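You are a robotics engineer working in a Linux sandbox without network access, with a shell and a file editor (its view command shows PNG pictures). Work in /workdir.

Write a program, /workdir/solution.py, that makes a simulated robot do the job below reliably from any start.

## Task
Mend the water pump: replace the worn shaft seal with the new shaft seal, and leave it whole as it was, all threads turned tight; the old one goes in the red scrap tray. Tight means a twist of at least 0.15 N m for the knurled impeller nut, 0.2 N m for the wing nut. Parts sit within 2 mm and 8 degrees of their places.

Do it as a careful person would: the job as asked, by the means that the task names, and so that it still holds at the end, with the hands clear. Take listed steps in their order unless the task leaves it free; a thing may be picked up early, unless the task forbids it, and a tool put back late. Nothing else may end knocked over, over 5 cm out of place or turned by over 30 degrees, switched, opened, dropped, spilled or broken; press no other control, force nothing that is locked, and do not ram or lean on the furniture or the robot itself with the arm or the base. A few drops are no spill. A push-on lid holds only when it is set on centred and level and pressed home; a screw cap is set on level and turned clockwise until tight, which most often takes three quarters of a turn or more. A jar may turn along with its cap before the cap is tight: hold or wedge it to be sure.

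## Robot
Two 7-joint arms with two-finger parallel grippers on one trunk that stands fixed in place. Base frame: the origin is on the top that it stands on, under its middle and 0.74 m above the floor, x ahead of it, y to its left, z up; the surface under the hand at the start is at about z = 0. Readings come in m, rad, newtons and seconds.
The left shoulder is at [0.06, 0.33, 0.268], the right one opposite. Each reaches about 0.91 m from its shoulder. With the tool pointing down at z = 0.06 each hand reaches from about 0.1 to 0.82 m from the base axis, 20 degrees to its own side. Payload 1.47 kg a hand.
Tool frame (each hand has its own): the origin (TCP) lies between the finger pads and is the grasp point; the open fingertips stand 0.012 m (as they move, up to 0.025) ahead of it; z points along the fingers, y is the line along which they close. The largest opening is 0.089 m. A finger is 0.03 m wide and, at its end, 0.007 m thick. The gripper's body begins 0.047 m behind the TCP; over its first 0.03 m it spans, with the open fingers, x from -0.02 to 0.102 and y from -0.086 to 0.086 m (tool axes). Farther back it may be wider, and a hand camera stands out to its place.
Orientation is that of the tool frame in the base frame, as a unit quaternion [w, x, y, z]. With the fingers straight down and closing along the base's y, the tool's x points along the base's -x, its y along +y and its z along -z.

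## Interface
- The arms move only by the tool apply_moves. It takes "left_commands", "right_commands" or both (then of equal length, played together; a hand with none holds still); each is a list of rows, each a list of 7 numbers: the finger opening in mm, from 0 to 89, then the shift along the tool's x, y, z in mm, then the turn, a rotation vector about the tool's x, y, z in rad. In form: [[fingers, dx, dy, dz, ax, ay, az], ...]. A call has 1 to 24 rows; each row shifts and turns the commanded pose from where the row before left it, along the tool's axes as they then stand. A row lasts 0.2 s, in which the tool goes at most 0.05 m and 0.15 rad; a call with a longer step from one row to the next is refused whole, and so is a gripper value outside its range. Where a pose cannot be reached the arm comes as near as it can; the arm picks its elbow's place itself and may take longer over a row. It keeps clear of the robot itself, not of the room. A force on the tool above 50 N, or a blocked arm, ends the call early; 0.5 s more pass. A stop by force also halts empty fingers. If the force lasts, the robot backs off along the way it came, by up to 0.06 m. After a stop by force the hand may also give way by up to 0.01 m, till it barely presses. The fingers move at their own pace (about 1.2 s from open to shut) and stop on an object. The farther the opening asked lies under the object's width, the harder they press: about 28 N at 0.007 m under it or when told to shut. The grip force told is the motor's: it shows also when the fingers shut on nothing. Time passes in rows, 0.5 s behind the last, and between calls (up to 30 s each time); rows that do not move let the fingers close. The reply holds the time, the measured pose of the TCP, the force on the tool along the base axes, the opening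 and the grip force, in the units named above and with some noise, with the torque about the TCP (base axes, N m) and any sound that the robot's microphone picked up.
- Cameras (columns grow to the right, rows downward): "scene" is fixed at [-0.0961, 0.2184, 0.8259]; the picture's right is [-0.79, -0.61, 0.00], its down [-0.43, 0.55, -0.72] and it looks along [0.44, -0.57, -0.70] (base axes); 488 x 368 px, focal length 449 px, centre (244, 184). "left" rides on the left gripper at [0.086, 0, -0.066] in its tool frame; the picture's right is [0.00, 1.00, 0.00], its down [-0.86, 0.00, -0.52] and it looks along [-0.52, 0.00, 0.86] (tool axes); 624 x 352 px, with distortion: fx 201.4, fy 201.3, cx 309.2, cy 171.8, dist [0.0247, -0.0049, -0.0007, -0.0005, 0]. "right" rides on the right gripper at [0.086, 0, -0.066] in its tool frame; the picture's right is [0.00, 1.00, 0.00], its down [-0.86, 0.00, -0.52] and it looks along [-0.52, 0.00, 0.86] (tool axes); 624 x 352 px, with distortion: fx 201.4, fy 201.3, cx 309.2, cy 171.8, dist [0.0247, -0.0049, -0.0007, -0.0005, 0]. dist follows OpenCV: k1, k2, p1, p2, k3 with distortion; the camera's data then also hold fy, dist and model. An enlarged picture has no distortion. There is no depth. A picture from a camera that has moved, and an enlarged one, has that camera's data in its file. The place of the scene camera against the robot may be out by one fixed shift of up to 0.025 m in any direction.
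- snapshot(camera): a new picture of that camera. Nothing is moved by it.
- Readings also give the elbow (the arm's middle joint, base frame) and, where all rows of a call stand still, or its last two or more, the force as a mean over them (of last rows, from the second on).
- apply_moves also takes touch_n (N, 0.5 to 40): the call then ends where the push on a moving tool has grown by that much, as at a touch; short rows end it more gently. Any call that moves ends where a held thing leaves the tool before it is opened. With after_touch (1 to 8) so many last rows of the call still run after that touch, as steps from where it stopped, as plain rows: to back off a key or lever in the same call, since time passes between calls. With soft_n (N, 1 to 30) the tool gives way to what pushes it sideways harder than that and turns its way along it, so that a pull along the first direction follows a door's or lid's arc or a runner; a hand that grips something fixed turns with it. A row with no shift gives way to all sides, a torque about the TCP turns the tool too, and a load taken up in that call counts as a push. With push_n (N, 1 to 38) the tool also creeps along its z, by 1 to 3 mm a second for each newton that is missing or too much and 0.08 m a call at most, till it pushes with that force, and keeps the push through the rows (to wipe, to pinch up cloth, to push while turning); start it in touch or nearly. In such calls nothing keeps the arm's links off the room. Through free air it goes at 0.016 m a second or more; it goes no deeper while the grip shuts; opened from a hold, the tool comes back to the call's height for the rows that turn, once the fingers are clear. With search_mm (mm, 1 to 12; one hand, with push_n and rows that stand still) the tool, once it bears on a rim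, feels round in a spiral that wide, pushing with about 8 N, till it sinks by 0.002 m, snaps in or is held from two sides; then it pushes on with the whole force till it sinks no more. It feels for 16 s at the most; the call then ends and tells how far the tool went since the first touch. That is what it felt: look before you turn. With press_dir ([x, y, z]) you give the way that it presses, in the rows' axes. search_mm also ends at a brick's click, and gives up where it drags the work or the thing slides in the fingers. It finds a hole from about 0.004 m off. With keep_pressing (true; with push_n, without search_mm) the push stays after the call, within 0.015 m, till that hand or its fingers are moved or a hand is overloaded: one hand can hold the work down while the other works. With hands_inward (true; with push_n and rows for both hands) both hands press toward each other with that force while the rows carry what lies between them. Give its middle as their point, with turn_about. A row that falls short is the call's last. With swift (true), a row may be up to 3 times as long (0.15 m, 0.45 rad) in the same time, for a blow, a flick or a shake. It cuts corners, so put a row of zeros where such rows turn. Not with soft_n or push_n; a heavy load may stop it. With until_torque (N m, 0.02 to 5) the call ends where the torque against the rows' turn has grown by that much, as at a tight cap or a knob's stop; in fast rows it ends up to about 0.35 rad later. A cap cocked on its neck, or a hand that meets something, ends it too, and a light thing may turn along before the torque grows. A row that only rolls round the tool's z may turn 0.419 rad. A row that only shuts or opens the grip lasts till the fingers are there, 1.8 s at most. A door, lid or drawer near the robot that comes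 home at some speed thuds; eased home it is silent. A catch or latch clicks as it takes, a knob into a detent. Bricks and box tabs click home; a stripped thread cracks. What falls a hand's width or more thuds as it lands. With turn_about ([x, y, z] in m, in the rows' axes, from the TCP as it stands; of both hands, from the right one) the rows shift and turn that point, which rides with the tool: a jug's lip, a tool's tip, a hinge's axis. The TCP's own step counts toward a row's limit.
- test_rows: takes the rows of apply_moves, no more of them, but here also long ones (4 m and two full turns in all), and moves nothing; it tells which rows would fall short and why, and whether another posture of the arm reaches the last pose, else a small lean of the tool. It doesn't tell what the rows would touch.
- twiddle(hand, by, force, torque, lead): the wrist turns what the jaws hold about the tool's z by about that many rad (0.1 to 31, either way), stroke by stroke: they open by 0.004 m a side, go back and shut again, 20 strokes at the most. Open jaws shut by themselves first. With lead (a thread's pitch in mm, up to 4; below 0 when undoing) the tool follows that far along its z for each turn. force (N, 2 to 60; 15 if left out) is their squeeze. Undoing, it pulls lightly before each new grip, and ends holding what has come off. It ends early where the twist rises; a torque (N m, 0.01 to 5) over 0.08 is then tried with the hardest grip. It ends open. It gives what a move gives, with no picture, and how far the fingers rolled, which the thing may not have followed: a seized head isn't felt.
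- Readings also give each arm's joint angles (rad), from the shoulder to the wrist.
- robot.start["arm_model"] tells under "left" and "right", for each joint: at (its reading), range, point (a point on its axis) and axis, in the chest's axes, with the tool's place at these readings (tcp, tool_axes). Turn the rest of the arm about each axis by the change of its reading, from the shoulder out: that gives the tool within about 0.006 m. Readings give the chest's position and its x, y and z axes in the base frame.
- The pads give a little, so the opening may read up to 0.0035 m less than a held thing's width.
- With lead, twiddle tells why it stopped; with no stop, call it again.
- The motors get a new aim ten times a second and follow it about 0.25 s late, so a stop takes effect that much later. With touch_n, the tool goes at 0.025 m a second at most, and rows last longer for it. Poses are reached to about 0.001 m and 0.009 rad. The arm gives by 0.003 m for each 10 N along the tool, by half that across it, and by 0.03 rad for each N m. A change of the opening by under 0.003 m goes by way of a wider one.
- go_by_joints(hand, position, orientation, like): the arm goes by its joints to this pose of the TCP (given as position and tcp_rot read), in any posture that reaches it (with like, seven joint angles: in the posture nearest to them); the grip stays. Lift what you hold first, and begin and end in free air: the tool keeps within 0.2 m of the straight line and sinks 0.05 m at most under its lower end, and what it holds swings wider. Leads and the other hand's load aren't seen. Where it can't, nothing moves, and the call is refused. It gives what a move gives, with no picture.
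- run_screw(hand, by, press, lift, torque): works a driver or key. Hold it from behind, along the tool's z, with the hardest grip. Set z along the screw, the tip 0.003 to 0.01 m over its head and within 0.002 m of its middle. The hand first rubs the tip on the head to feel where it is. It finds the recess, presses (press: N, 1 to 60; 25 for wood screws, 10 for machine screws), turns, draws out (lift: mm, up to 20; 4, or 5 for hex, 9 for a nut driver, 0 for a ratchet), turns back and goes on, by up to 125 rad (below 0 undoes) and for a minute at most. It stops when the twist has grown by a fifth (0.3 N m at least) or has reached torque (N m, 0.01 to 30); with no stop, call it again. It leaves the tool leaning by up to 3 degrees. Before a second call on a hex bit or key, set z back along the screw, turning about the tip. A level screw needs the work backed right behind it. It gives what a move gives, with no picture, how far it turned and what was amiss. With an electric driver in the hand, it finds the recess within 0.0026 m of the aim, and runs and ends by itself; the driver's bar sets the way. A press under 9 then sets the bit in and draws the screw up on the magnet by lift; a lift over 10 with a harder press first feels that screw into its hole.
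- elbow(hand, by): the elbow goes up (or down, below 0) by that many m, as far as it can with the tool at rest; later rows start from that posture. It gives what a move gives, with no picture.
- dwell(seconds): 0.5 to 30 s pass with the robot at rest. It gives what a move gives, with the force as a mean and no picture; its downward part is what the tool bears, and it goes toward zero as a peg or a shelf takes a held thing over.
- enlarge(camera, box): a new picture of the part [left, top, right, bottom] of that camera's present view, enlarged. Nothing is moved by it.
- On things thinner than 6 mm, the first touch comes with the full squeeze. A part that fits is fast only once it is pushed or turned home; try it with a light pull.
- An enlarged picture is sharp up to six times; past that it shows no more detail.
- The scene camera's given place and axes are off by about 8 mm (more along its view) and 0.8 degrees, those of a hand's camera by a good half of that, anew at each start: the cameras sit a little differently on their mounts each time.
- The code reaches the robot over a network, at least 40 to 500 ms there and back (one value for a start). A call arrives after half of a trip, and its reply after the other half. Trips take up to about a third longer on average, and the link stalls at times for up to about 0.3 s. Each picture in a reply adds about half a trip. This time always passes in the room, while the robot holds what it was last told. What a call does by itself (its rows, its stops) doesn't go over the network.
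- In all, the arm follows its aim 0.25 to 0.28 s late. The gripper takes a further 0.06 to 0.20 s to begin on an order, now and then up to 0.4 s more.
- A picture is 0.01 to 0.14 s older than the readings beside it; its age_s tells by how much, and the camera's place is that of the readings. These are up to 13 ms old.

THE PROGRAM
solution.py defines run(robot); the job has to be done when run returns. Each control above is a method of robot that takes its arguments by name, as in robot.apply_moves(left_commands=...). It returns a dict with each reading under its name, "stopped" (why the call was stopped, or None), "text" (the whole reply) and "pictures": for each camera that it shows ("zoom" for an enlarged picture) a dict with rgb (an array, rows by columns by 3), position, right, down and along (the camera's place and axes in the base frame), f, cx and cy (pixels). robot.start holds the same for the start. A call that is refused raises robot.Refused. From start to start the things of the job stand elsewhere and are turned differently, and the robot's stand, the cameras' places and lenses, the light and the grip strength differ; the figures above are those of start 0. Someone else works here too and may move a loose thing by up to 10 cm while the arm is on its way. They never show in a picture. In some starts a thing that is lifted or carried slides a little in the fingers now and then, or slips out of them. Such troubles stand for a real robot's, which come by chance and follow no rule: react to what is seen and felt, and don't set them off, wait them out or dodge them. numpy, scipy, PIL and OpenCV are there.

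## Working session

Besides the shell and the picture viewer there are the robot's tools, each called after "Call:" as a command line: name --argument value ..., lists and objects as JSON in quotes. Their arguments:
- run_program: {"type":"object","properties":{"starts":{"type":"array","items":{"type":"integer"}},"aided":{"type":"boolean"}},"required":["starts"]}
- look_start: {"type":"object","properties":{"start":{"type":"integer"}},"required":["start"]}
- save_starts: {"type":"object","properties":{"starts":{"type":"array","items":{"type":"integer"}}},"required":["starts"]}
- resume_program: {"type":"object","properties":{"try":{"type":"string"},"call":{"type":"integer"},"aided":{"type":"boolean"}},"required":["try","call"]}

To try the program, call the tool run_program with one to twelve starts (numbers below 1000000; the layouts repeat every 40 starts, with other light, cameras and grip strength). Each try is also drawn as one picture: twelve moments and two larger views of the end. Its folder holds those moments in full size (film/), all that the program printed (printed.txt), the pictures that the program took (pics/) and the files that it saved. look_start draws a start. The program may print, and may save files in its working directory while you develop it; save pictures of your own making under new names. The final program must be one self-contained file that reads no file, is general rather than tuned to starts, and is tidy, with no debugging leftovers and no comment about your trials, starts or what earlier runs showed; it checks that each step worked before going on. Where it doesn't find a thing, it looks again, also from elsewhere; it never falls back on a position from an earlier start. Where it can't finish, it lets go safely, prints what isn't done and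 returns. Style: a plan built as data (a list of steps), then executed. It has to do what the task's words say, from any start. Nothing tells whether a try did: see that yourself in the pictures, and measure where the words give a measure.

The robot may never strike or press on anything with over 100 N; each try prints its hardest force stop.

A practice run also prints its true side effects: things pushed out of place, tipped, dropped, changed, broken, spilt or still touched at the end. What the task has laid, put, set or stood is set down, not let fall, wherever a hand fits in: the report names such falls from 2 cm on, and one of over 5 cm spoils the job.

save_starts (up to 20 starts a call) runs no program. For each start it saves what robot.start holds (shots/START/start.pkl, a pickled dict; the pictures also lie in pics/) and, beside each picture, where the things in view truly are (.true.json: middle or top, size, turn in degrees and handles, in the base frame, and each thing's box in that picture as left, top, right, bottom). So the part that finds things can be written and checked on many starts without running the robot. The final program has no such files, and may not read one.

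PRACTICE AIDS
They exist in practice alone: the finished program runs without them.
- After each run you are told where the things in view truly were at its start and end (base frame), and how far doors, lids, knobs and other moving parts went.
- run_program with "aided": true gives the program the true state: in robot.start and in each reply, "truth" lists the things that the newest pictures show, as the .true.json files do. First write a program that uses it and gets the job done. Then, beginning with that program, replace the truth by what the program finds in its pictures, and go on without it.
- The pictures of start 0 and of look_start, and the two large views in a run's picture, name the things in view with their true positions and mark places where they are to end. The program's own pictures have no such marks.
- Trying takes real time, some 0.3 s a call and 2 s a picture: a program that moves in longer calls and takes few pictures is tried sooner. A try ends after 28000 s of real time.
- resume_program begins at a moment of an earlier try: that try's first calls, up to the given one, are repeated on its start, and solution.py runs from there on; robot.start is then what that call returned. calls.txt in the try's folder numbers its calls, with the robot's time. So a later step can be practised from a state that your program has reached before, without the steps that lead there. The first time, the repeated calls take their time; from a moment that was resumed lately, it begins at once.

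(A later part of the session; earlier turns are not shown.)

```bash
cd /workdir; ls; wc -l src/*.py; cat build.sh; ls runs | tail -20
```

```text
build.sh
dev
mont.py
pics
runs
shots
solution.py
src
src_021
src_023
src_024
start0
summ.py
   44 src/a_head.py
  212 src/b_vision.py
  346 src/c_things.py
  178 src/d_arm.py
  228 src/e_bench.py
  631 src/f_job.py
   52 src/g_plan.py
 1691 total
#!/bin/bash
# build.sh -> final file; build.sh dev [extra.py] -> with tracer
cd /workdir; cat src/[a-z]_*.py > solution.py
if [ "$1" = dev ]; then cat dev/trace.py $2 >> solution.py; fi
python3 -m pyflakes solution.py 2>/dev/null; python3 -c "import ast;ast.parse(open('solution.py').read())"; wc -l solution.py
026_start19
026_start20
026_start29
026_start3
026_start32
026_start61
026_start7
026_start9
027_start0
027_start13
027_start15
027_start17
027_start22
027_start27
027_start30
027_start33
027_start35
027_start39
027_start4
027_start6
```

```bash
cd /workdir; cat src/a_head.py src/b_vision.py
```

```text
"""Replace the shaft seal of a water pump, working with the right arm and its hand camera."""
from dataclasses import dataclass, field, replace
from functools import lru_cache
from itertools import chain, islice, product

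import cv2
import numpy as np
from scipy import ndimage
from scipy.optimize import least_squares
from scipy.spatial.transform import Rotation

PI = np.pi
UPRIGHT = np.array([0.0, 0.0, 1.0])


class Trouble(Exception):
    """Something did not go as expected."""


class OutOfReach(Trouble):
    """The arm fell short of a pose."""


def at(place, z):
    """The point over a place at the height z."""
    return np.array([place[0], place[1], z])


def heading(angle):
    return np.array([np.cos(angle), np.sin(angle), 0.0])


def apart(a, b):
    """The distance of two places, seen from above."""
    return float(np.hypot(a[0] - b[0], a[1] - b[1]))


def nearest(angle, to, period=2 * PI):
    """The angle's equivalent that lies nearest to another."""
    return to + (angle - to + period / 2) % period - period / 2


def about_z(angle):
    return Rotation.from_rotvec([0.0, 0.0, angle])


# ---------------------------------------------------------------- pictures

CAMERA_AXES = ("right", "down", "along")


class Mount:
    """Where the hand camera sits on the tool: the given place and a correction that is measured."""
    spread = np.array([0.005] * 3 + [0.007] * 3)

    def __init__(self, picture, tcp, tool):
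        self.place = tool.inv().apply(np.array(picture["position"]) - tcp)
        self.axes = tool.inv() * camera_axes(picture)
        self.error = np.zeros(6)

    def axes_at(self, tool):
        return dict(zip(CAMERA_AXES, (tool * self.axes).as_matrix().T))


def camera_axes(picture):
    return Rotation.from_matrix(np.column_stack([picture[name] for name in CAMERA_AXES]))


class View:
    """A picture of the hand camera, with the tool's place at that moment."""

    def __init__(self, picture, tcp, mount):
        self.rgb = np.asarray(picture["rgb"], np.float32)
        self.smooth = cv2.GaussianBlur(self.rgb, (0, 0), 0.8)
        self.focal = np.array([picture["f"], picture.get("fy", picture["f"])])
        self.centre = np.array([picture["cx"], picture["cy"]]) - 0.5
        self.dist = picture.get("dist")
        self.axes = camera_axes(picture)
        self.tcp, self.tool, self.mount = tcp, self.axes * mount.axes.inv(), mount

    def camera(self):
        error = self.mount.error
        return self.tcp + self.tool.apply(self.mount.place + error[:3]), self.axes * Rotation.from_rotvec(error[3:])

    def project(self, points):
        place, axes = self.camera()
        q = (points - place) @ axes.as_matrix()
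        depth = np.maximum(q[..., 2], 1e-3)
        x, y = q[..., 0] / depth, q[..., 1] / depth
        if self.dist is not None:
            k1, k2, p1, p2, k3 = self.dist
            r = np.minimum(x * x + y * y, 3.5)
            x, y = x * k + 2 * p1 * x * y + p2 * (r + 2 * x * x), y * k + p1 * (r + 2 * y * y) + 2 * p2 * x * y
        return np.stack([x, y], -1) * self.focal + self.centre

    def scale(self, point):
        """Pixels per metre at a point."""
        place, axes = self.camera()
        return self.focal[0] / max(axes.inv().apply(point - place)[2], 0.02)

    def shows(self, pixels, border=2):
        height, width = self.rgb.shape[:2]
        u, v = pixels[..., 0], pixels[..., 1]
        return (u > border) & (v > border) & (u < width - 1 - border) & (v < height - 1 - border)

    def sample(self, pixels, image=None):
        grid = np.clip(pixels, -9, 9999).astype(np.float32).reshape(len(pixels), -1, 2)
        found = cv2.remap(self.smooth if image is None else image, grid, None, cv2.INTER_LINEAR,
                          borderMode=cv2.BORDER_REPLICATE)
        return found.reshape(*pixels.shape[:-1], -1)

    def flatten(self, grid, z):
        """The picture as seen from above on the plane z, and which of its cells the picture covers."""
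        pixels = self.project(grid.points(z))
        blur = 0.5 * grid.cell * self.scale(at(grid.middle, z))
        return self.sample(pixels, cv2.GaussianBlur(self.rgb, (0, 0), max(blur, 0.5))), self.shows(pixels)


class Grid:
    """Square cells round a place on the table; the first index runs along x."""

    def __init__(self, middle, reach, cell):
        self.middle, self.cell, self.half = at(middle, 0.0), cell, int(np.ceil(reach / cell))

    def points(self, z=0.0):
        steps = np.arange(-self.half, self.half + 1) * self.cell
        x, y = np.meshgrid(steps, steps, indexing="ij")
        return self.middle + np.stack([x, y, np.full_like(x, z)], -1)

    def place(self, index):
        return self.middle + at(np.array(index) - self.half, 0.0) * self.cell

    def index(self, points):
        steps = np.round((points[..., :2] - self.middle[:2]) / self.cell).astype(int) + self.half
        return tuple(np.moveaxis(np.clip(steps, 0, 2 * self.half), -1, 0))


def edge_field(image):
    """For each pixel a complex number: its length tells how clear an edge is, its angle twice the normal's."""
    image = np.sqrt(image + 8.0)
    gx, gy = np.gradient(image, axis=(0, 1))
    xx, yy, xy = (gx * gx).sum(-1), (gy * gy).sum(-1), (gx * gy).sum(-1)
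    return (xx - yy + 2j * xy) / (xx + yy + 0.2 ** 2)


def ring_match(view, grid, rims, foot):
    """For each cell, how well level rims (radius, height) round it match the picture's edges."""
    margin = int(np.ceil(max(radius for radius, _ in rims) / grid.cell)) + 2
    wide = Grid(grid.middle, (grid.half + margin - 0.5) * grid.cell, grid.cell)
    x, y = np.meshgrid(*[np.arange(-margin, margin + 1.0)] * 2, indexing="ij")
    total = 0.0
    for z in sorted({z for _, z in rims}):
        image, seen = view.flatten(wide, foot + z)
        edges = edge_field(image) * seen
        kernel = 0.0
        for radius in (r for r, height in rims if height == z):
            band = np.exp(-0.5 * ((np.hypot(x, y) - radius / grid.cell) / 0.6) ** 2)
            kernel = kernel + band / band.sum() * np.exp(2j * np.arctan2(y, x))
        total = total + cv2.filter2D(edges.real, -1, kernel.real) + cv2.filter2D(edges.imag, -1, kernel.imag)
    return total[margin:-margin, margin:-margin] / len(rims)


def peaks(score, size, least):
    """The indices at which a score is the best of its neighbourhood, the highest first."""
    found = np.argwhere((score == ndimage.maximum_filter(score, size)) & (score > least))
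    return sorted(map(tuple, found), key=lambda index: -score[index])


def ring(radius, z, centre=(0.0, 0.0), count=72):
    """A level circle as an outline: pairs of close points along it."""
    angles = np.arange(count)[:, None] * 2 * PI / count + [0.0, 0.01]
    return at(centre, z) + radius * np.stack([np.cos(angles), np.sin(angles), 0 * angles], -1)


def outline_of(rims):
    return np.concatenate([ring(radius, z) for radius, z in rims])


def placed(outline, place, yaw=0.0):
    return outline @ about_z(yaw).as_matrix().T + place


def trace(view, outline):
    """The outline's pixels and normals in the picture."""
    pixels = view.project(outline)
    along = pixels[..., 1, :] - pixels[..., 0, :]
    along /= np.linalg.norm(along, axis=-1, keepdims=True) + 1e-12
    return pixels[..., 0, :], along[..., ::-1] * [1, -1]


def find_edges(view, outline, reach):
    """The edges next to an outline: which of its points have one, at what pixels, with what normals."""
    pixels, normals = trace(view, outline)
    span = max(reach * view.scale(outline[:, 0].mean(0)), 2.0)
    steps = np.arange(-span, span + 0.01, 0.5)
    lines = pixels[:, None] + normals[:, None] * steps[:, None]
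    along = normals[:, None, ::-1] * [1, -1]
    profile = np.sqrt(sum(view.sample(lines + along * k) for k in (-1.5, 0, 1.5)) / 3 + 8.0)
    slope = np.linalg.norm(np.gradient(profile, axis=1), axis=2)
    best = np.clip(np.argmax(slope * np.exp(-0.5 * (steps / span) ** 2), 1), 1, len(steps) - 2)
    before, peak, after = (slope[np.arange(len(best)), best + k] for k in (-1, 0, 1))
    good = (peak >= before) & (peak >= after) & (peak > 0.05) & view.shows(pixels, span)
    shift = steps[best] + 0.25 * (before - after) / np.minimum(before - 2 * peak + after, -1e-9)
    return good, (pixels + normals * shift[:, None])[good], normals[good]


def fit_outline(views, model, start, spread, reaches=(0.0012, 0.0007, 0.0004)):
    """Adjust the numbers of model(numbers), an outline, until it lies on the pictures' edges.

    spread tells how far each number is expected to be from its start.
    """
    start, spread = np.asarray(start, float), np.asarray(spread, float)
    numbers = start
    for reach in reaches:
        outline = model(numbers)
        found = [(view, view.scale(outline[:, 0].mean(0)), *find_edges(view, outline, reach)) for view in views]

        def misses(x):
            points = model(x)[:, 0]
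            gaps = np.concatenate([((view.project(points[good]) - pixels) * normals).sum(1) / scale
                                   for view, scale, good, pixels, normals in found]) / (0.3 * reach)
            return np.r_[0.4 * np.sign(gaps) * np.sqrt(np.log1p(gaps ** 2)), (x - start) / spread]

        numbers = least_squares(misses, numbers, x_scale=spread, max_nfev=15).x
    model(numbers)
    return numbers


def edge_support(view, outline, blur):
    """For each point of outlines (any number of them, in the leading axes), how well an edge runs along it: up to 1."""
    step = max(blur * view.scale(outline.reshape(-1, 3).mean(0)), 0.7)
    image = cv2.resize(cv2.GaussianBlur(view.rgb, (0, 0), step), None, fx=1 / step, fy=1 / step, interpolation=cv2.INTER_LINEAR)
    edges = edge_field(image)
    pixels, normals = trace(view, outline)
    found = view.sample((pixels + 0.5) / step - 0.5, np.stack([edges.real, edges.imag], -1).astype(np.float32))
    wanted = (normals[..., 1] + 1j * normals[..., 0]) ** 2
    return (found[..., 0] * wanted.real + found[..., 1] * wanted.imag) * view.shows(pixels)


def outline_match(view, outline, blur=0.0003):
    return edge_support(view, outline, blur).mean(-1)


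def tones(rgb):
    """Greenness, blueness and brightness, each on a log scale."""
    red, green, blue = np.moveaxis(np.log(rgb + 6.0), -1, 0)
    return np.stack([green - (red + blue) / 2, blue - red, (red + green + blue) / 3], -1)


def blueness(rgb):
    return tones(rgb)[..., 1]


def redness(rgb):
    return (rgb[..., 0] - rgb[..., 1]) / (rgb[..., 0] + rgb[..., 1] + 12.0)
```

```bash
cd /workdir; cat src/c_things.py src/d_arm.py
```

```text
# ---------------------------------------------------------------- the things and how they look
# A rim is a level round edge, (radius, height over the thing's foot). Lengths are in m, openings in mm.
# A block is (x from, x to, y from, y to, height), a drum an upright cylinder (radius, height).
# The pump's x runs from its axis toward the outlet, its y through the two studs.

COVER_RIMS, COVER_SEAT = ((0.01455, 0.040), (0.0199, 0.040), (0.0449, 0.0125)), 0.096
CASING_RIMS = ((0.035, 0.1008), (0.0449, 0.1015))
HUB_RIMS, HUB_SEAT = ((0.00695, 0.009), (0.00333, 0.009)), 0.110
SHAFT_TOP, STUD_TOP, STUD_SPAN = 0.113, 0.119, 0.062
PUMP_BLOCKS = ((-0.065, 0.065, -0.065, 0.065, 0.010), (0.0, 0.072, -0.025, 0.025, 0.056),
               (0.0, 0.075, -0.012, 0.012, 0.098), (-0.010, 0.010, -0.072, 0.072, 0.102),
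               (-0.003, 0.003, 0.059, 0.065, STUD_TOP), (-0.003, 0.003, -0.065, -0.059, STUD_TOP))
PUMP_DRUMS = ((0.048, 0.102), (0.005, SHAFT_TOP))
TRAY_HALF, TRAY_WALL, TRAY_TOP, TRAY_FLOOR = np.array([0.054, 0.044]), 0.004, 0.031, 0.004
PITCH, THREAD = 0.001, 0.006
GOOD_MATCH = 0.45


def wing_outline():
    """Both faces of both wings of a wing nut; they lie along x."""
    corners = np.array([(5.5, 9.2), (8.6, 18), (9.8, 19.6), (11, 20), (13.5, 20), (15, 19), (15.9, 17.3), (16.5, 12.3),
                        (16.2, 11.2), (12.2, 5.2), (7, 2.9)])
    run = np.r_[0, np.cumsum(np.linalg.norm(np.diff(corners, axis=0), axis=1))]
    steps = np.arange(0.5, run[-1] - 0.5, 0.8)[:, None] + [0.0, 0.05]
    x, z = np.interp(steps, run, corners[:, 0]), np.interp(steps, run, corners[:, 1])
    return np.concatenate([np.stack([end * x, face + 0 * x, z], -1) for end in (1, -1) for face in (1.5, -1.5)]) / 1000


def ear_outline(z):
    """The ends of the two ears that the studs go through; they lie along y."""
    outer_half = ring(0.0095, z, (0, STUD_SPAN), 48)[:25]
    return np.concatenate([outer_half, outer_half * [-1, -1, 1]])


def on_studs(outline):
    return np.concatenate([outline + [0, side * STUD_SPAN, 0] for side in (1, -1)])


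def tray_outline():
    corners = np.array([(1, 1), (-1, 1), (-1, -1), (1, -1), (1, 1)])
    steps = (np.arange(4)[:, None] + np.linspace(0.15, 0.85, 12)).reshape(-1, 1) + [0.0, 0.01]
    x, y = (np.interp(steps, range(5), corners[:, k]) for k in (0, 1))
    return np.concatenate([np.stack([x * TRAY_HALF[0], y * TRAY_HALF[1], z + 0 * x], -1) for z in (0.0, TRAY_TOP)])


def tray_blocks():
    (x, y), wall = TRAY_HALF, TRAY_WALL
    return ((-x, x, -y, y, TRAY_FLOOR), (-x, wall - x, -y, y, TRAY_TOP), (x - wall, x, -y, y, TRAY_TOP),
            (-x, x, -y, wall - y, TRAY_TOP), (-x, x, y - wall, y, TRAY_TOP))


@dataclass(eq=False)
class Part:
    """A part of the pump, and what is known of where it is.

    Its state is "pump" (in its place), "loose" (over its shaft or studs, but not known to be home), "hand",
    "table" (seen to stand upright there), "fallen" (lying anywhere, anyhow), "tray" or "lost".
    """
    name: str
    hue: tuple                  # its greenness and blueness
    rims: tuple                 # those that show best from above
    more_rims: tuple
    drums: tuple                # these and its blocks enclose it
    width: float                # between the fingers
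    opening: float              # of the fingers round it
    grip: float                 # height of the TCP over its foot
    waist: float                # height at which it is taken when it is not upright
    seat: float                 # height of its foot on the pump
    blocks: tuple = ()
    marks: np.ndarray = None    # edges that show how it is turned
    stud: int = 0               # the side of the stud that it sits on; 0 for the pump's axis
    flat: bool = False          # gripped by flat faces, which lie along its x
    reversible: bool = False    # has the same outline upside down
    chamfer: bool = False       # its bore has one, and that end has to be up
    stroke: float = 0.0         # a nut's turn in one grip
    torques: tuple = ()         # the twist that a nut is given; the lower ones are for fingers that slip
    state: str = "pump"
    place: np.ndarray = None    # of its foot
    axis: np.ndarray = field(default_factory=lambda: UPRIGHT)       # from its foot to its top
    tumbled: bool = False       # has been lost from sight, and may have turned over
    yaw: float = 0.0
    rise: float = 0.0           # how far it stands over its seat

    @property
    def radius(self):
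        return max([radius for radius, _ in self.drums] + [block[3] for block in self.blocks])

    @property
    def height(self):
        return max(height for _, height in self.drums)

    @property
    def guide(self):
        """The height of the shaft or studs that it goes over."""
        return STUD_TOP if self.stud or self.radius > STUD_SPAN else SHAFT_TOP

    def lean(self, toward):
        """How far it leans toward a heading, when it has fallen."""
        return np.arctan2(self.axis @ heading(toward), self.axis[2])


def make_parts():
    seal = dict(rims=((0.01255, 0.012), (0.0053, 0.0112)), more_rims=((0.01255, 0.0), (0.0053, 0.0008)),
                drums=((0.0125, 0.012),), width=25, opening=35, grip=0.0272, waist=0.006, seat=0.076, reversible=True)
    wing_nut = dict(hue=(0.0, 0.0), rims=HUB_RIMS, more_rims=raised(HUB_RIMS, -0.009), marks=wing_outline(),
                    drums=((0.0165, 0.020),), width=3.2, opening=43, grip=0.0355, waist=0.0135, seat=HUB_SEAT,
                    flat=True, stroke=PI, torques=(0.30, 0.24))
    parts = [
        Part("first wing nut", stud=1, **wing_nut),
        Part("second wing nut", stud=-1, **wing_nut),
        Part("cover", hue=(0.03, 0.55), rims=COVER_RIMS, more_rims=(),
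             marks=np.concatenate([ear_outline(0.014), on_studs(ring(0.0037, 0.014, count=36))]),
             drums=((0.046, 0.016), (0.020, 0.040)), blocks=((-0.010, 0.010, -0.072, 0.072, 0.016),),
             width=40, opening=54, grip=0.046, waist=0.028, seat=COVER_SEAT),
        Part("knurled nut", hue=(0.0, 0.0), rims=((0.0106, 0.012), (0.0034, 0.012)), more_rims=((0.0106, 0.0), (0.0034, 0.0)),
             drums=((0.011, 0.012),), width=22, opening=32, grip=0.028, waist=0.006, seat=0.104,
             reversible=True, chamfer=True, stroke=4.6, torques=(0.22, 0.18, 0.155)),
        Part("impeller", hue=(0.34, -1.13), rims=((0.01095, 0.016), (0.0053, 0.016)), more_rims=((0.0239, 0.006), (0.033, 0.006)),
             drums=((0.033, 0.010), (0.011, 0.016)), width=22, opening=33, grip=0.0332, waist=0.014, seat=0.088),
        Part("worn seal", hue=(-0.05, -0.62), **seal),
        Part("new seal", hue=(-0.06, 0.88), state="lost", **seal),
    ]
    return {part.name: part for part in parts}


def raised(rims, by):
    return tuple((radius, z + by) for radius, z in rims)


def best_place(view, rims, near, reach, cell=0.0005):
    """Where within reach of a foot point the rims match best, and how well."""
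    grid = Grid(near, reach, cell)
    score = ring_match(view, grid, rims, near[2])
    best = np.unravel_index(np.argmax(score), score.shape)
    return at(grid.place(best), near[2]), score[best]


def best_yaw(views, outline, place, around, reach=PI / 2, step=0.01, blur=0.0004):
    """How an outline at a place is most likely turned, and how well it then matches."""
    yaws = around + np.arange(-reach, reach, step)
    outlines = np.stack([placed(outline, place, yaw) for yaw in yaws])
    score = np.mean([outline_match(view, outlines, blur) for view in views], 0)
    return yaws[np.argmax(score)], score.max()


def colour_fits(view, part, foot):
    radius, z = max(part.rims)
    return abs(np.median(blueness(view.sample(view.project(ring(0.8 * radius, z)[:, 0] + foot)))) - part.hue[1]) < 0.65


def see_part(view, part, near, reach):
    """The foot point and yaw of a part that stands upright within reach of a foot point, or None."""
    foot, _ = best_place(view, part.rims, near, reach)
    rims = outline_of(part.rims)
    foot[:2] = fit_outline([view], lambda x: placed(rims, at(x, near[2])), foot[:2], [0.002] * 2, (0.0006, 0.0004))
    each = [outline_match(view, placed(ring(*rim), foot)) for rim in part.rims]
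    if np.mean(each) < GOOD_MATCH or min(each) < 0.2 or not colour_fits(view, part, foot):
        return None
    return foot, part.yaw if part.marks is None else best_yaw([view], part.marks, foot, part.yaw)[0]


def shows_chamfer(view, part):
    """Whether the bore of a standing part has a chamfer on top: a ring round it that is shaded unlike the face."""
    (radius, height), _ = part.rims
    top = part.place + UPRIGHT * height
    x = fit_outline([view], lambda x: ring(x[2], top[2], x), [*top[:2], radius], [0.001, 0.001, 0.0005], (0.0005, 0.0003))
    bore, edge, face = (tones(view.sample(view.project(ring(share * x[2], top[2], x)[:, 0]), view.rgb))[:, 2]
                        for share in (0.276, 0.333, 0.4))
    return np.abs(edge - face).mean() > 0.25 * np.abs(bore - face).mean()


def likely_places(view, rims, middle, reach, blue=False, count=4):
    """The places in a wide view where level rims may be, the likeliest first."""
    radius, top = max(rims)
    grid = Grid(middle, reach, max(0.0008, 0.8 / view.scale(at(middle, top))))
    score = ring_match(view, grid, rims, 0.0)
    if blue:
        colour = cv2.GaussianBlur(blueness(view.flatten(grid, top)[0]), (0, 0), 0.4 * radius / grid.cell)
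        score = score * np.clip(colour / 0.4, 0.2, 1.0)
    return [grid.place(index) for index in peaks(score, int(0.02 / grid.cell), 0.2)[:count]]


def likeness(rgb, part):
    """How much colours are like a part's: 0 to 1."""
    hue = np.array(part.hue)
    return np.exp(-0.5 * (((tones(rgb)[..., :2] - hue) / ([0.04, 0.15] + 0.2 * np.abs(hue))) ** 2).sum(-1))


def patches(view, part, near):
    """For each pixel, how much a patch of the part's size and colour, with sharp edges, stands out there."""
    size = min(part.radius, 0.045) * view.scale(near)
    sharp = cv2.GaussianBlur(np.abs(edge_field(view.smooth)), (0, 0), 0.2 * size)
    cue = (likeness(view.smooth, part) * np.minimum(sharp / 0.15, 1)).astype(np.float32)
    return np.maximum(cv2.GaussianBlur(cue, (0, 0), 0.55 * size) - 0.8 * cv2.GaussianBlur(cue, (0, 0), 1.3 * size), 0)


@lru_cache(maxsize=None)
def edges_of(part):
    """A part's edges about its middle, and for each point on them the normals of two faces; it shows if one of them does."""
    edges, faces = [], []
    for radius, z in part.rims + part.more_rims:
        outer = radius > 0.006
        edges.append(ring(radius, z, count=24 if outer else 12))
        level = np.tile(UPRIGHT if z > 0.003 else -UPRIGHT, (len(edges[-1]), 1))
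        faces.append(np.stack([level, edges[-1][:, 0] * [1, 1, 0] if outer else level], 1))
    if part.marks is not None:
        edges.append(part.marks[::3])
        faces.append(np.tile([[0, 1, 0], [0, -1, 0]], (len(edges[-1]), 1, 1)))
    return np.concatenate(edges) - UPRIGHT * part.height / 2, np.concatenate(faces)


def pose_match(view, part, middles, turns, blur):
    """For each of many poses, how well the part's visible edges, its two flanks and its colour fit the picture."""
    def posed(points):
        return points @ turns.transpose(0, 2, 1) + middles[:, None]

    (edges, faces), (radius, top) = edges_of(part), part.rims[0]
    to_camera = np.einsum("pji,pj->pi", turns, view.camera()[0] - middles)
    across = np.cross(UPRIGHT, to_camera / np.linalg.norm(to_camera, axis=1, keepdims=True))[:, None]
    side_on = np.linalg.norm(across, axis=-1)
    steps = (np.linspace(0.15, 0.85, 7)[:, None] + [0.0, 0.01]).reshape(-1, 1) * UPRIGHT * top - UPRIGHT * part.height / 2
    flanks = [posed(steps + way * radius * across / side_on[..., None]) for way in (1, -1)]
    outlines = np.concatenate([posed(edges.reshape(-1, 3)), *flanks], 1).reshape(len(middles), -1, 2, 3)
    weights = np.c_[(np.einsum("nki,pi->pnk", faces, to_camera) > 0).any(-1), np.tile(side_on ** 2, len(steps))]
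    shape = (edge_support(view, outlines, blur) * weights).sum(-1) / np.maximum(weights.sum(-1), 0.4 * len(edges))
    radius, top = max(part.rims + part.more_rims)
    inside = posed(np.concatenate([ring(0.75 * radius, share * top - part.height / 2, count=6)[:, 0] for share in (0.1, 0.9)]))
    return shape * np.minimum(0.4 + likeness(view.sample(view.project(inside)), part).mean(-1), 1.0)


def fit_pose(views, part, near, possible):
    """The match, middle and rotation of the part's best pose near a point: many at random, then ever closer round the best."""
    chance = np.random.default_rng(0)
    middles = near + chance.normal(0, max(0.003, part.radius / 7), (6000, 3)) * [1, 1, 2]
    middles[:, 2] = np.abs(middles[:, 2] - 0.005) + 0.005
    turns = Rotation.from_quat(chance.normal(size=(len(middles), 4)))
    for blur, spread in ((0.0014, 0.5), (0.0012, 0.35), (0.001, 0.2), (0.0007, 0.12), (0.0005, 0.06), (0.0004, 0.0)):
        score = np.mean([pose_match(view, part, middles, turns.as_matrix(), blur) for view in views], 0) * possible(middles)
        best = np.repeat(np.argsort(-score)[:70], 20)
        middles = middles[best] + chance.normal(0, 0.004 * spread, (len(best), 3)) * [1, 1, 1.5]
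        turns = Rotation.from_rotvec(chance.normal(0, 0.35 * spread, (len(best), 3))) * turns[best]
    return score.max(), middles[0], turns[0]


def see_lying(views, part, middle, reach, possible):
    """The poses in which a part may lie round a place, from views of several sides; possible(points) tells where it can be."""
    grid = Grid(middle, reach, 0.003)
    points = np.stack([grid.points(z) for z in np.arange(0.006, 0.15, 0.004)])
    score = 0.0
    for view in views:
        pixels = view.project(points)
        score = score + np.sqrt(view.sample(pixels, patches(view, part, middle))[..., 0] * view.shows(pixels)) / len(views)
    return [fit_pose(views, part, points[index], possible) for index in peaks(score * possible(points), (9, 7, 7), 0.1)[:6]]


def pump_rims(closed):
    return raised(COVER_RIMS, COVER_SEAT) if closed else CASING_RIMS


def see_pump(view, closed, near, reach):
    """The axis of the pump, with its cover on or off, or None."""
    outline = outline_of(pump_rims(closed))
    axis, _ = best_place(view, pump_rims(closed), near, reach)
    axis[:2] = fit_outline([view], lambda x: placed(outline, at(x, 0.0)), axis[:2], [0.002] * 2, (0.0008, 0.0005))
    return axis if outline_match(view, placed(outline, axis)) > GOOD_MATCH else None


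def see_pump_yaw(views, closed, axis):
    marks = np.concatenate([ear_outline(HUB_SEAT if closed else 0.102), on_studs(ring(0.002, STUD_TOP, count=24))])
    return outlet_side(views, axis, best_yaw(views, marks, axis, 0.0, step=0.004)[0])


def see_tray(view, middle, reach):
    """The middle and yaw of the red tray, or None."""
    grid, outline = Grid(middle, reach, 0.002), tray_outline()
    image, seen = view.flatten(grid, TRAY_TOP)
    labels, count = ndimage.label(ndimage.binary_closing((redness(image) > 0.3) & seen, iterations=2))
    for label in range(1, count + 1):
        cells = np.argwhere(labels == label)
        centre, sides, angle = cv2.minAreaRect(cells.astype(np.float32))
        short, long = np.sort(sides) * grid.cell
        if 0.078 < short < 0.135 and 0.098 < long < 0.155 and len(cells) > 0.6 * sides[0] * sides[1]:
            shifts = Grid(grid.place(centre), 0.016, 0.002).points().reshape(-1, 3)
            poses = [(*shift[:2], np.radians(angle) + turn) for turn in (0, PI / 2) for shift in shifts]
            outlines = np.stack([placed(outline, at(pose, 0.0), pose[2]) for pose in poses])
            pose = poses[np.argmax(outline_match(view, outlines, 0.0015))]
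            pose = fit_outline([view], lambda x: placed(outline, at(x, 0.0), x[2]), pose, [0.004, 0.004, 0.1], (0.003, 0.002))
            return at(pose, 0.0), pose[2]
    return None


def see_bare_table(view, grid, round_about):
    """The cells that show the bare table top: wide, even patches of the colour that prevails round a place."""
    image, seen = view.flatten(grid, 0.0)
    tone = tones(image)
    near = seen & (np.linalg.norm(grid.points() - at(round_about, 0.0), axis=-1) < 0.25)
    off = np.abs(tone - np.median(tone[near], 0)) / [0.06, 0.22, 0.75]
    even = np.hypot(*np.gradient(tone[..., 2])) < 0.09
    labels, count = ndimage.label(ndimage.binary_opening(seen & even & (off.max(-1) < 1), iterations=2))
    wide = np.bincount(labels.ravel()) * grid.cell ** 2 > 0.006
    return wide[labels] & (labels > 0)


def fit_mount(sightings, mount, axis, yaw, cells):
    """Measure the camera's mount from sightings (view, rims, their place on the pump); gives the pump's axis and yaw."""
    for cell in cells:
        found = []
        for view, rims, place in sightings:
            top = max(z for _, z in rims)
            seen, match = best_place(view, rims, placed(at(place, 0.0), axis, yaw), 25 * cell, cell)
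            if match > 0.4:
                found.append((view, at(place, top), view.project(at(seen, top))))

        def misses(x):
            mount.error = x[:6]
            gaps = [(view.project(placed(point, at(x[6:8], 0.0), x[8])) - pixel) / view.scale(point + axis)
                    for view, point, pixel in found]
            return np.r_[np.ravel(gaps) / 0.0004, x[:6] / mount.spread, (x[8] - yaw) / 0.1]

        x = least_squares(misses, np.r_[mount.error, axis[:2], yaw], loss="soft_l1", x_scale=0.005).x
        mount.error, axis, yaw = x[:6], at(x[6:8], 0.0), x[8]
    return axis, yaw


def refine_mount(views, mount, axis, yaw):
    """Fit the mount and the closed pump to all its rims; gives the pump's axis and yaw, and how well they match."""
    whole = np.concatenate([outline_of(pump_rims(True)), on_studs(outline_of(raised(HUB_RIMS, HUB_SEAT)))])

    def model(x):
        mount.error = x[:6]
        return placed(whole, at(x[6:8], 0.0), x[8])

    x = fit_outline(views, model, np.r_[mount.error, axis[:2], yaw], np.r_[mount.spread, 0.01, 0.01, 0.1],
                    (0.0016, 0.001, 0.0006, 0.0004))
    return at(x[6:8], 0.0), x[8], [outline_match(view, model(x)) for view in views]


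def outlet_side(views, axis, yaw):
    """Of the two ways that the pump may face, the one with the brass outlet at its x."""
    def brass(way):
        spot = placed(ring(0.002, 0.095, (0.071, 0), 8)[:, 0], axis, way)
        return sum(-blueness(view.sample(view.project(spot))).mean() for view in views if view.shows(view.project(spot)).all())

    return max((yaw, yaw + PI), key=brass)


# ---------------------------------------------------------------- the arm

UP = [0, 0, -1]                 # in the axes of a tool that points down
MOST_SHIFT, MOST_TURN, MOST_ROLL, MOST_ROWS = 0.048, 0.145, 0.41, 24
MOST_TWIST = 2.3                # of the wrist, from where the camera faces away from the shoulder
NEAREST, FARTHEST = 0.187, 0.66  # of the wrist, from the shoulder's axis


@dataclass(eq=False)
class Stance:
    """A pose of the tool, fingers down: the TCP, the heading of the camera's side, and the wrist's lean that way."""
    place: np.ndarray
    yaw: float
    tilt: float = 0.0

    @property
    def tool(self):
        return Rotation.from_euler("ZXY", [self.yaw, PI, -self.tilt])

    def higher(self, by):
        return Stance(self.place + [0, 0, by], self.yaw, self.tilt)

    def level(self, z):
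        return self.higher(z - self.place[2])

    def equals(self, other):
        return np.linalg.norm(self.place - other.place) < 0.002 and abs(self.yaw - other.yaw) + abs(self.tilt - other.tilt) < 0.01

    def resembles(self, other):
        return apart(self.place, other.place) < 0.02 and abs(self.yaw - other.yaw) + 2 * abs(self.tilt - other.tilt) < 0.4


class Arm:
    """One arm with its gripper and camera. Its aim is the commanded pose, from which the next row goes on."""

    def __init__(self, robot, hand):
        self.robot, self.hand, self.reading = robot, hand, robot.start
        self.shoulder = at(np.add(robot.start["chest position"], robot.start["arm_model"][hand]["point"][0]), 0.0)
        self.opening = min(self.gap, 89.0)
        self.aim_here()
        self.mount = Mount(robot.start["pictures"][hand], self.tcp, self.tool)

    def read(self, name):
        return self.reading[f"{self.hand}_{name}"]

    @property
    def tcp(self):
        return np.array(self.read("position"))

    @property
    def tool(self):
        w, x, y, z = self.read("tcp_rot")
        return Rotation.from_quat([x, y, z, w])

    @property
    def gap(self):
        return self.read("finger_gap") * 1000

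    @property
    def stance(self):
        place, tool = self.aim
        _, side, ahead = tool.as_matrix().T
        yaw = nearest(np.arctan2(side[0], -side[1]), self.facing(place, self.read("joint angles")[6]))
        return Stance(place, yaw, np.arcsin(-ahead @ heading(yaw)))

    @property
    def twist(self):
        return self.facing(self.aim[0]) - self.stance.yaw

    def aim_here(self):
        self.aim = self.tcp, self.tool

    def facing(self, place, twist=0.0):
        """The yaw that the tool has over a place with the wrist at this twist."""
        return np.arctan2(place[1] - self.shoulder[1], place[0] - self.shoulder[0]) - twist

    def spans(self, stance):
        """Whether a stance lies in the ring and the twist that the arm works in."""
        wrist = stance.place - stance.tool.apply([0, 0, 0.25])
        return NEAREST <= apart(wrist, self.shoulder) <= FARTHEST and abs(self.facing(stance.place) - stance.yaw) <= MOST_TWIST

    def reaches(self, stances):
        rows = self.rows(stances, cut=False)
        return "fall short" not in self.robot.test_rows(**{f"{self.hand}_commands": rows})["text"]

    def way(self, start, goal, step=MOST_SHIFT):
        """Stances from one to another, on a curve round the shoulder."""
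        ends = np.array([[apart(s.place, self.shoulder), self.facing(s.place), s.place[2], s.yaw, s.tilt] for s in (start, goal)])
        out, swing, rise, turn, lean = np.abs(ends[1] - ends[0])
        count = int(max(np.linalg.norm([out, swing * ends[:, 0].max(), rise]) / step, (turn + lean) / MOST_TURN) * 1.02) + 1
        return [Stance(at(self.shoulder + radius * heading(azimuth), z), yaw, tilt)
                for radius, azimuth, z, yaw, tilt in np.linspace(*ends, count + 1)[1:]]

    def rows(self, stances, origin=None, cut=True):
        """The rows that lead through stances, from the aim or another pose."""
        (place, tool), rows = origin or self.aim, []
        for stance in stances:
            shift, turn = stance.place - place, (tool.inv() * stance.tool).as_rotvec()
            pieces = int(cut * max(np.linalg.norm(shift) / MOST_SHIFT, np.linalg.norm(turn) / MOST_TURN)) + 1
            for _ in range(pieces):
                rows.append([self.opening, *tool.inv().apply(shift / pieces) * 1000, *turn / pieces])
                place, tool = place + shift / pieces, tool * Rotation.from_rotvec(turn / pieces)
        return np.array(rows).tolist()

    def still(self, count=1):
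        return [[self.opening, 0, 0, 0, 0, 0, 0]] * count

    def rolling(self, angle, step=MOST_ROLL):
        """Rows that turn the tool about its own axis, counter-clockwise from above."""
        count = int(abs(angle) / step) + 1
        return [[self.opening, 0, 0, 0, 0, 0, -float(angle) / count]] * count

    def send(self, rows, **options):
        """Play rows. Tells whether a touch, a torque or a search that was asked for ended them."""
        for first in range(0, len(rows), MOST_ROWS):
            some = rows[first:first + MOST_ROWS]
            self.reading = self.robot.apply_moves(**{f"{self.hand}_commands": some}, **options)
            stop, short = self.reading["stopped"], "out of reach" in self.reading["text"]
            for row in some:
                place, tool = self.aim
                self.aim = place + tool.apply(row[1:4]) / 1000, tool * Rotation.from_rotvec(row[4:])
            if stop or short or "push_n" in options:
                self.aim_here()
            if short:
                raise OutOfReach("a pose is out of reach")
            if stop and (not options or any(words in stop for words in ("left the tool", "passed its limit", "blocked"))):
                raise Trouble(stop)
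            if stop:
                return True
        return False

    def go(self, goal, step=MOST_SHIFT, rest=1, **options):
        """Move to a stance; back again if the arm falls short of it."""
        start = self.stance
        try:
            return self.send(self.rows(self.way(start, goal, step)) + self.still(rest), **options)
        except OutOfReach:
            self.send(self.rows(self.way(self.stance, start, step)))
            raise

    def settle(self, goal, opening=None):
        """Make up what the measured pose lacks of a stance and take that as the aim; then maybe set the fingers."""
        rows = self.rows([goal], (self.tcp, self.tool))
        if opening is not None:
            self.opening = opening
            rows += self.still()
        self.send(rows)
        self.aim = goal.place, goal.tool

    def open(self, opening):
        self.opening = opening
        self.send(self.still())
        self.aim_here()

    def unfold(self, stance):
        """Go to a stance by the joints, into a posture from which the wrist can turn far both ways."""
        x, y, z, w = stance.tool.as_quat().tolist()
        azimuth = float(self.facing(stance.place))
        self.reading = self.robot.go_by_joints(hand=self.hand, position=stance.place.tolist(), orientation=[w, x, y, z],
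                                               like=[azimuth, -0.5, 0.0, 2.2, 0.0, 1.3, azimuth - float(stance.yaw)])
        self.aim = stance.place, stance.tool
        if np.linalg.norm(self.tcp - stance.place) > 0.02:
            self.aim_here()
            raise Trouble("the arm did not get over the table")

    def snapshot(self):
        return View(self.robot.snapshot(camera=self.hand)["pictures"][self.hand], self.tcp, self.mount)

    def zoom(self, point, reach):
        """An enlarged view of what lies within reach of a point."""
        whole = View({**self.robot.start["pictures"][self.hand], **self.mount.axes_at(self.tool)}, self.tcp, self.mount)
        size = np.array(whole.rgb.shape[1::-1], float)
        half = size / size[1] * np.clip(reach * whole.scale(point), size[1] / 12, size[1] / 2 - 1)
        middle = np.clip(whole.project(point), half, size - half)
        box = np.r_[middle - half, middle + half].astype(int).tolist()
        return View(self.robot.enlarge(camera=self.hand, box=box)["pictures"]["zoom"], self.tcp, self.mount)
```

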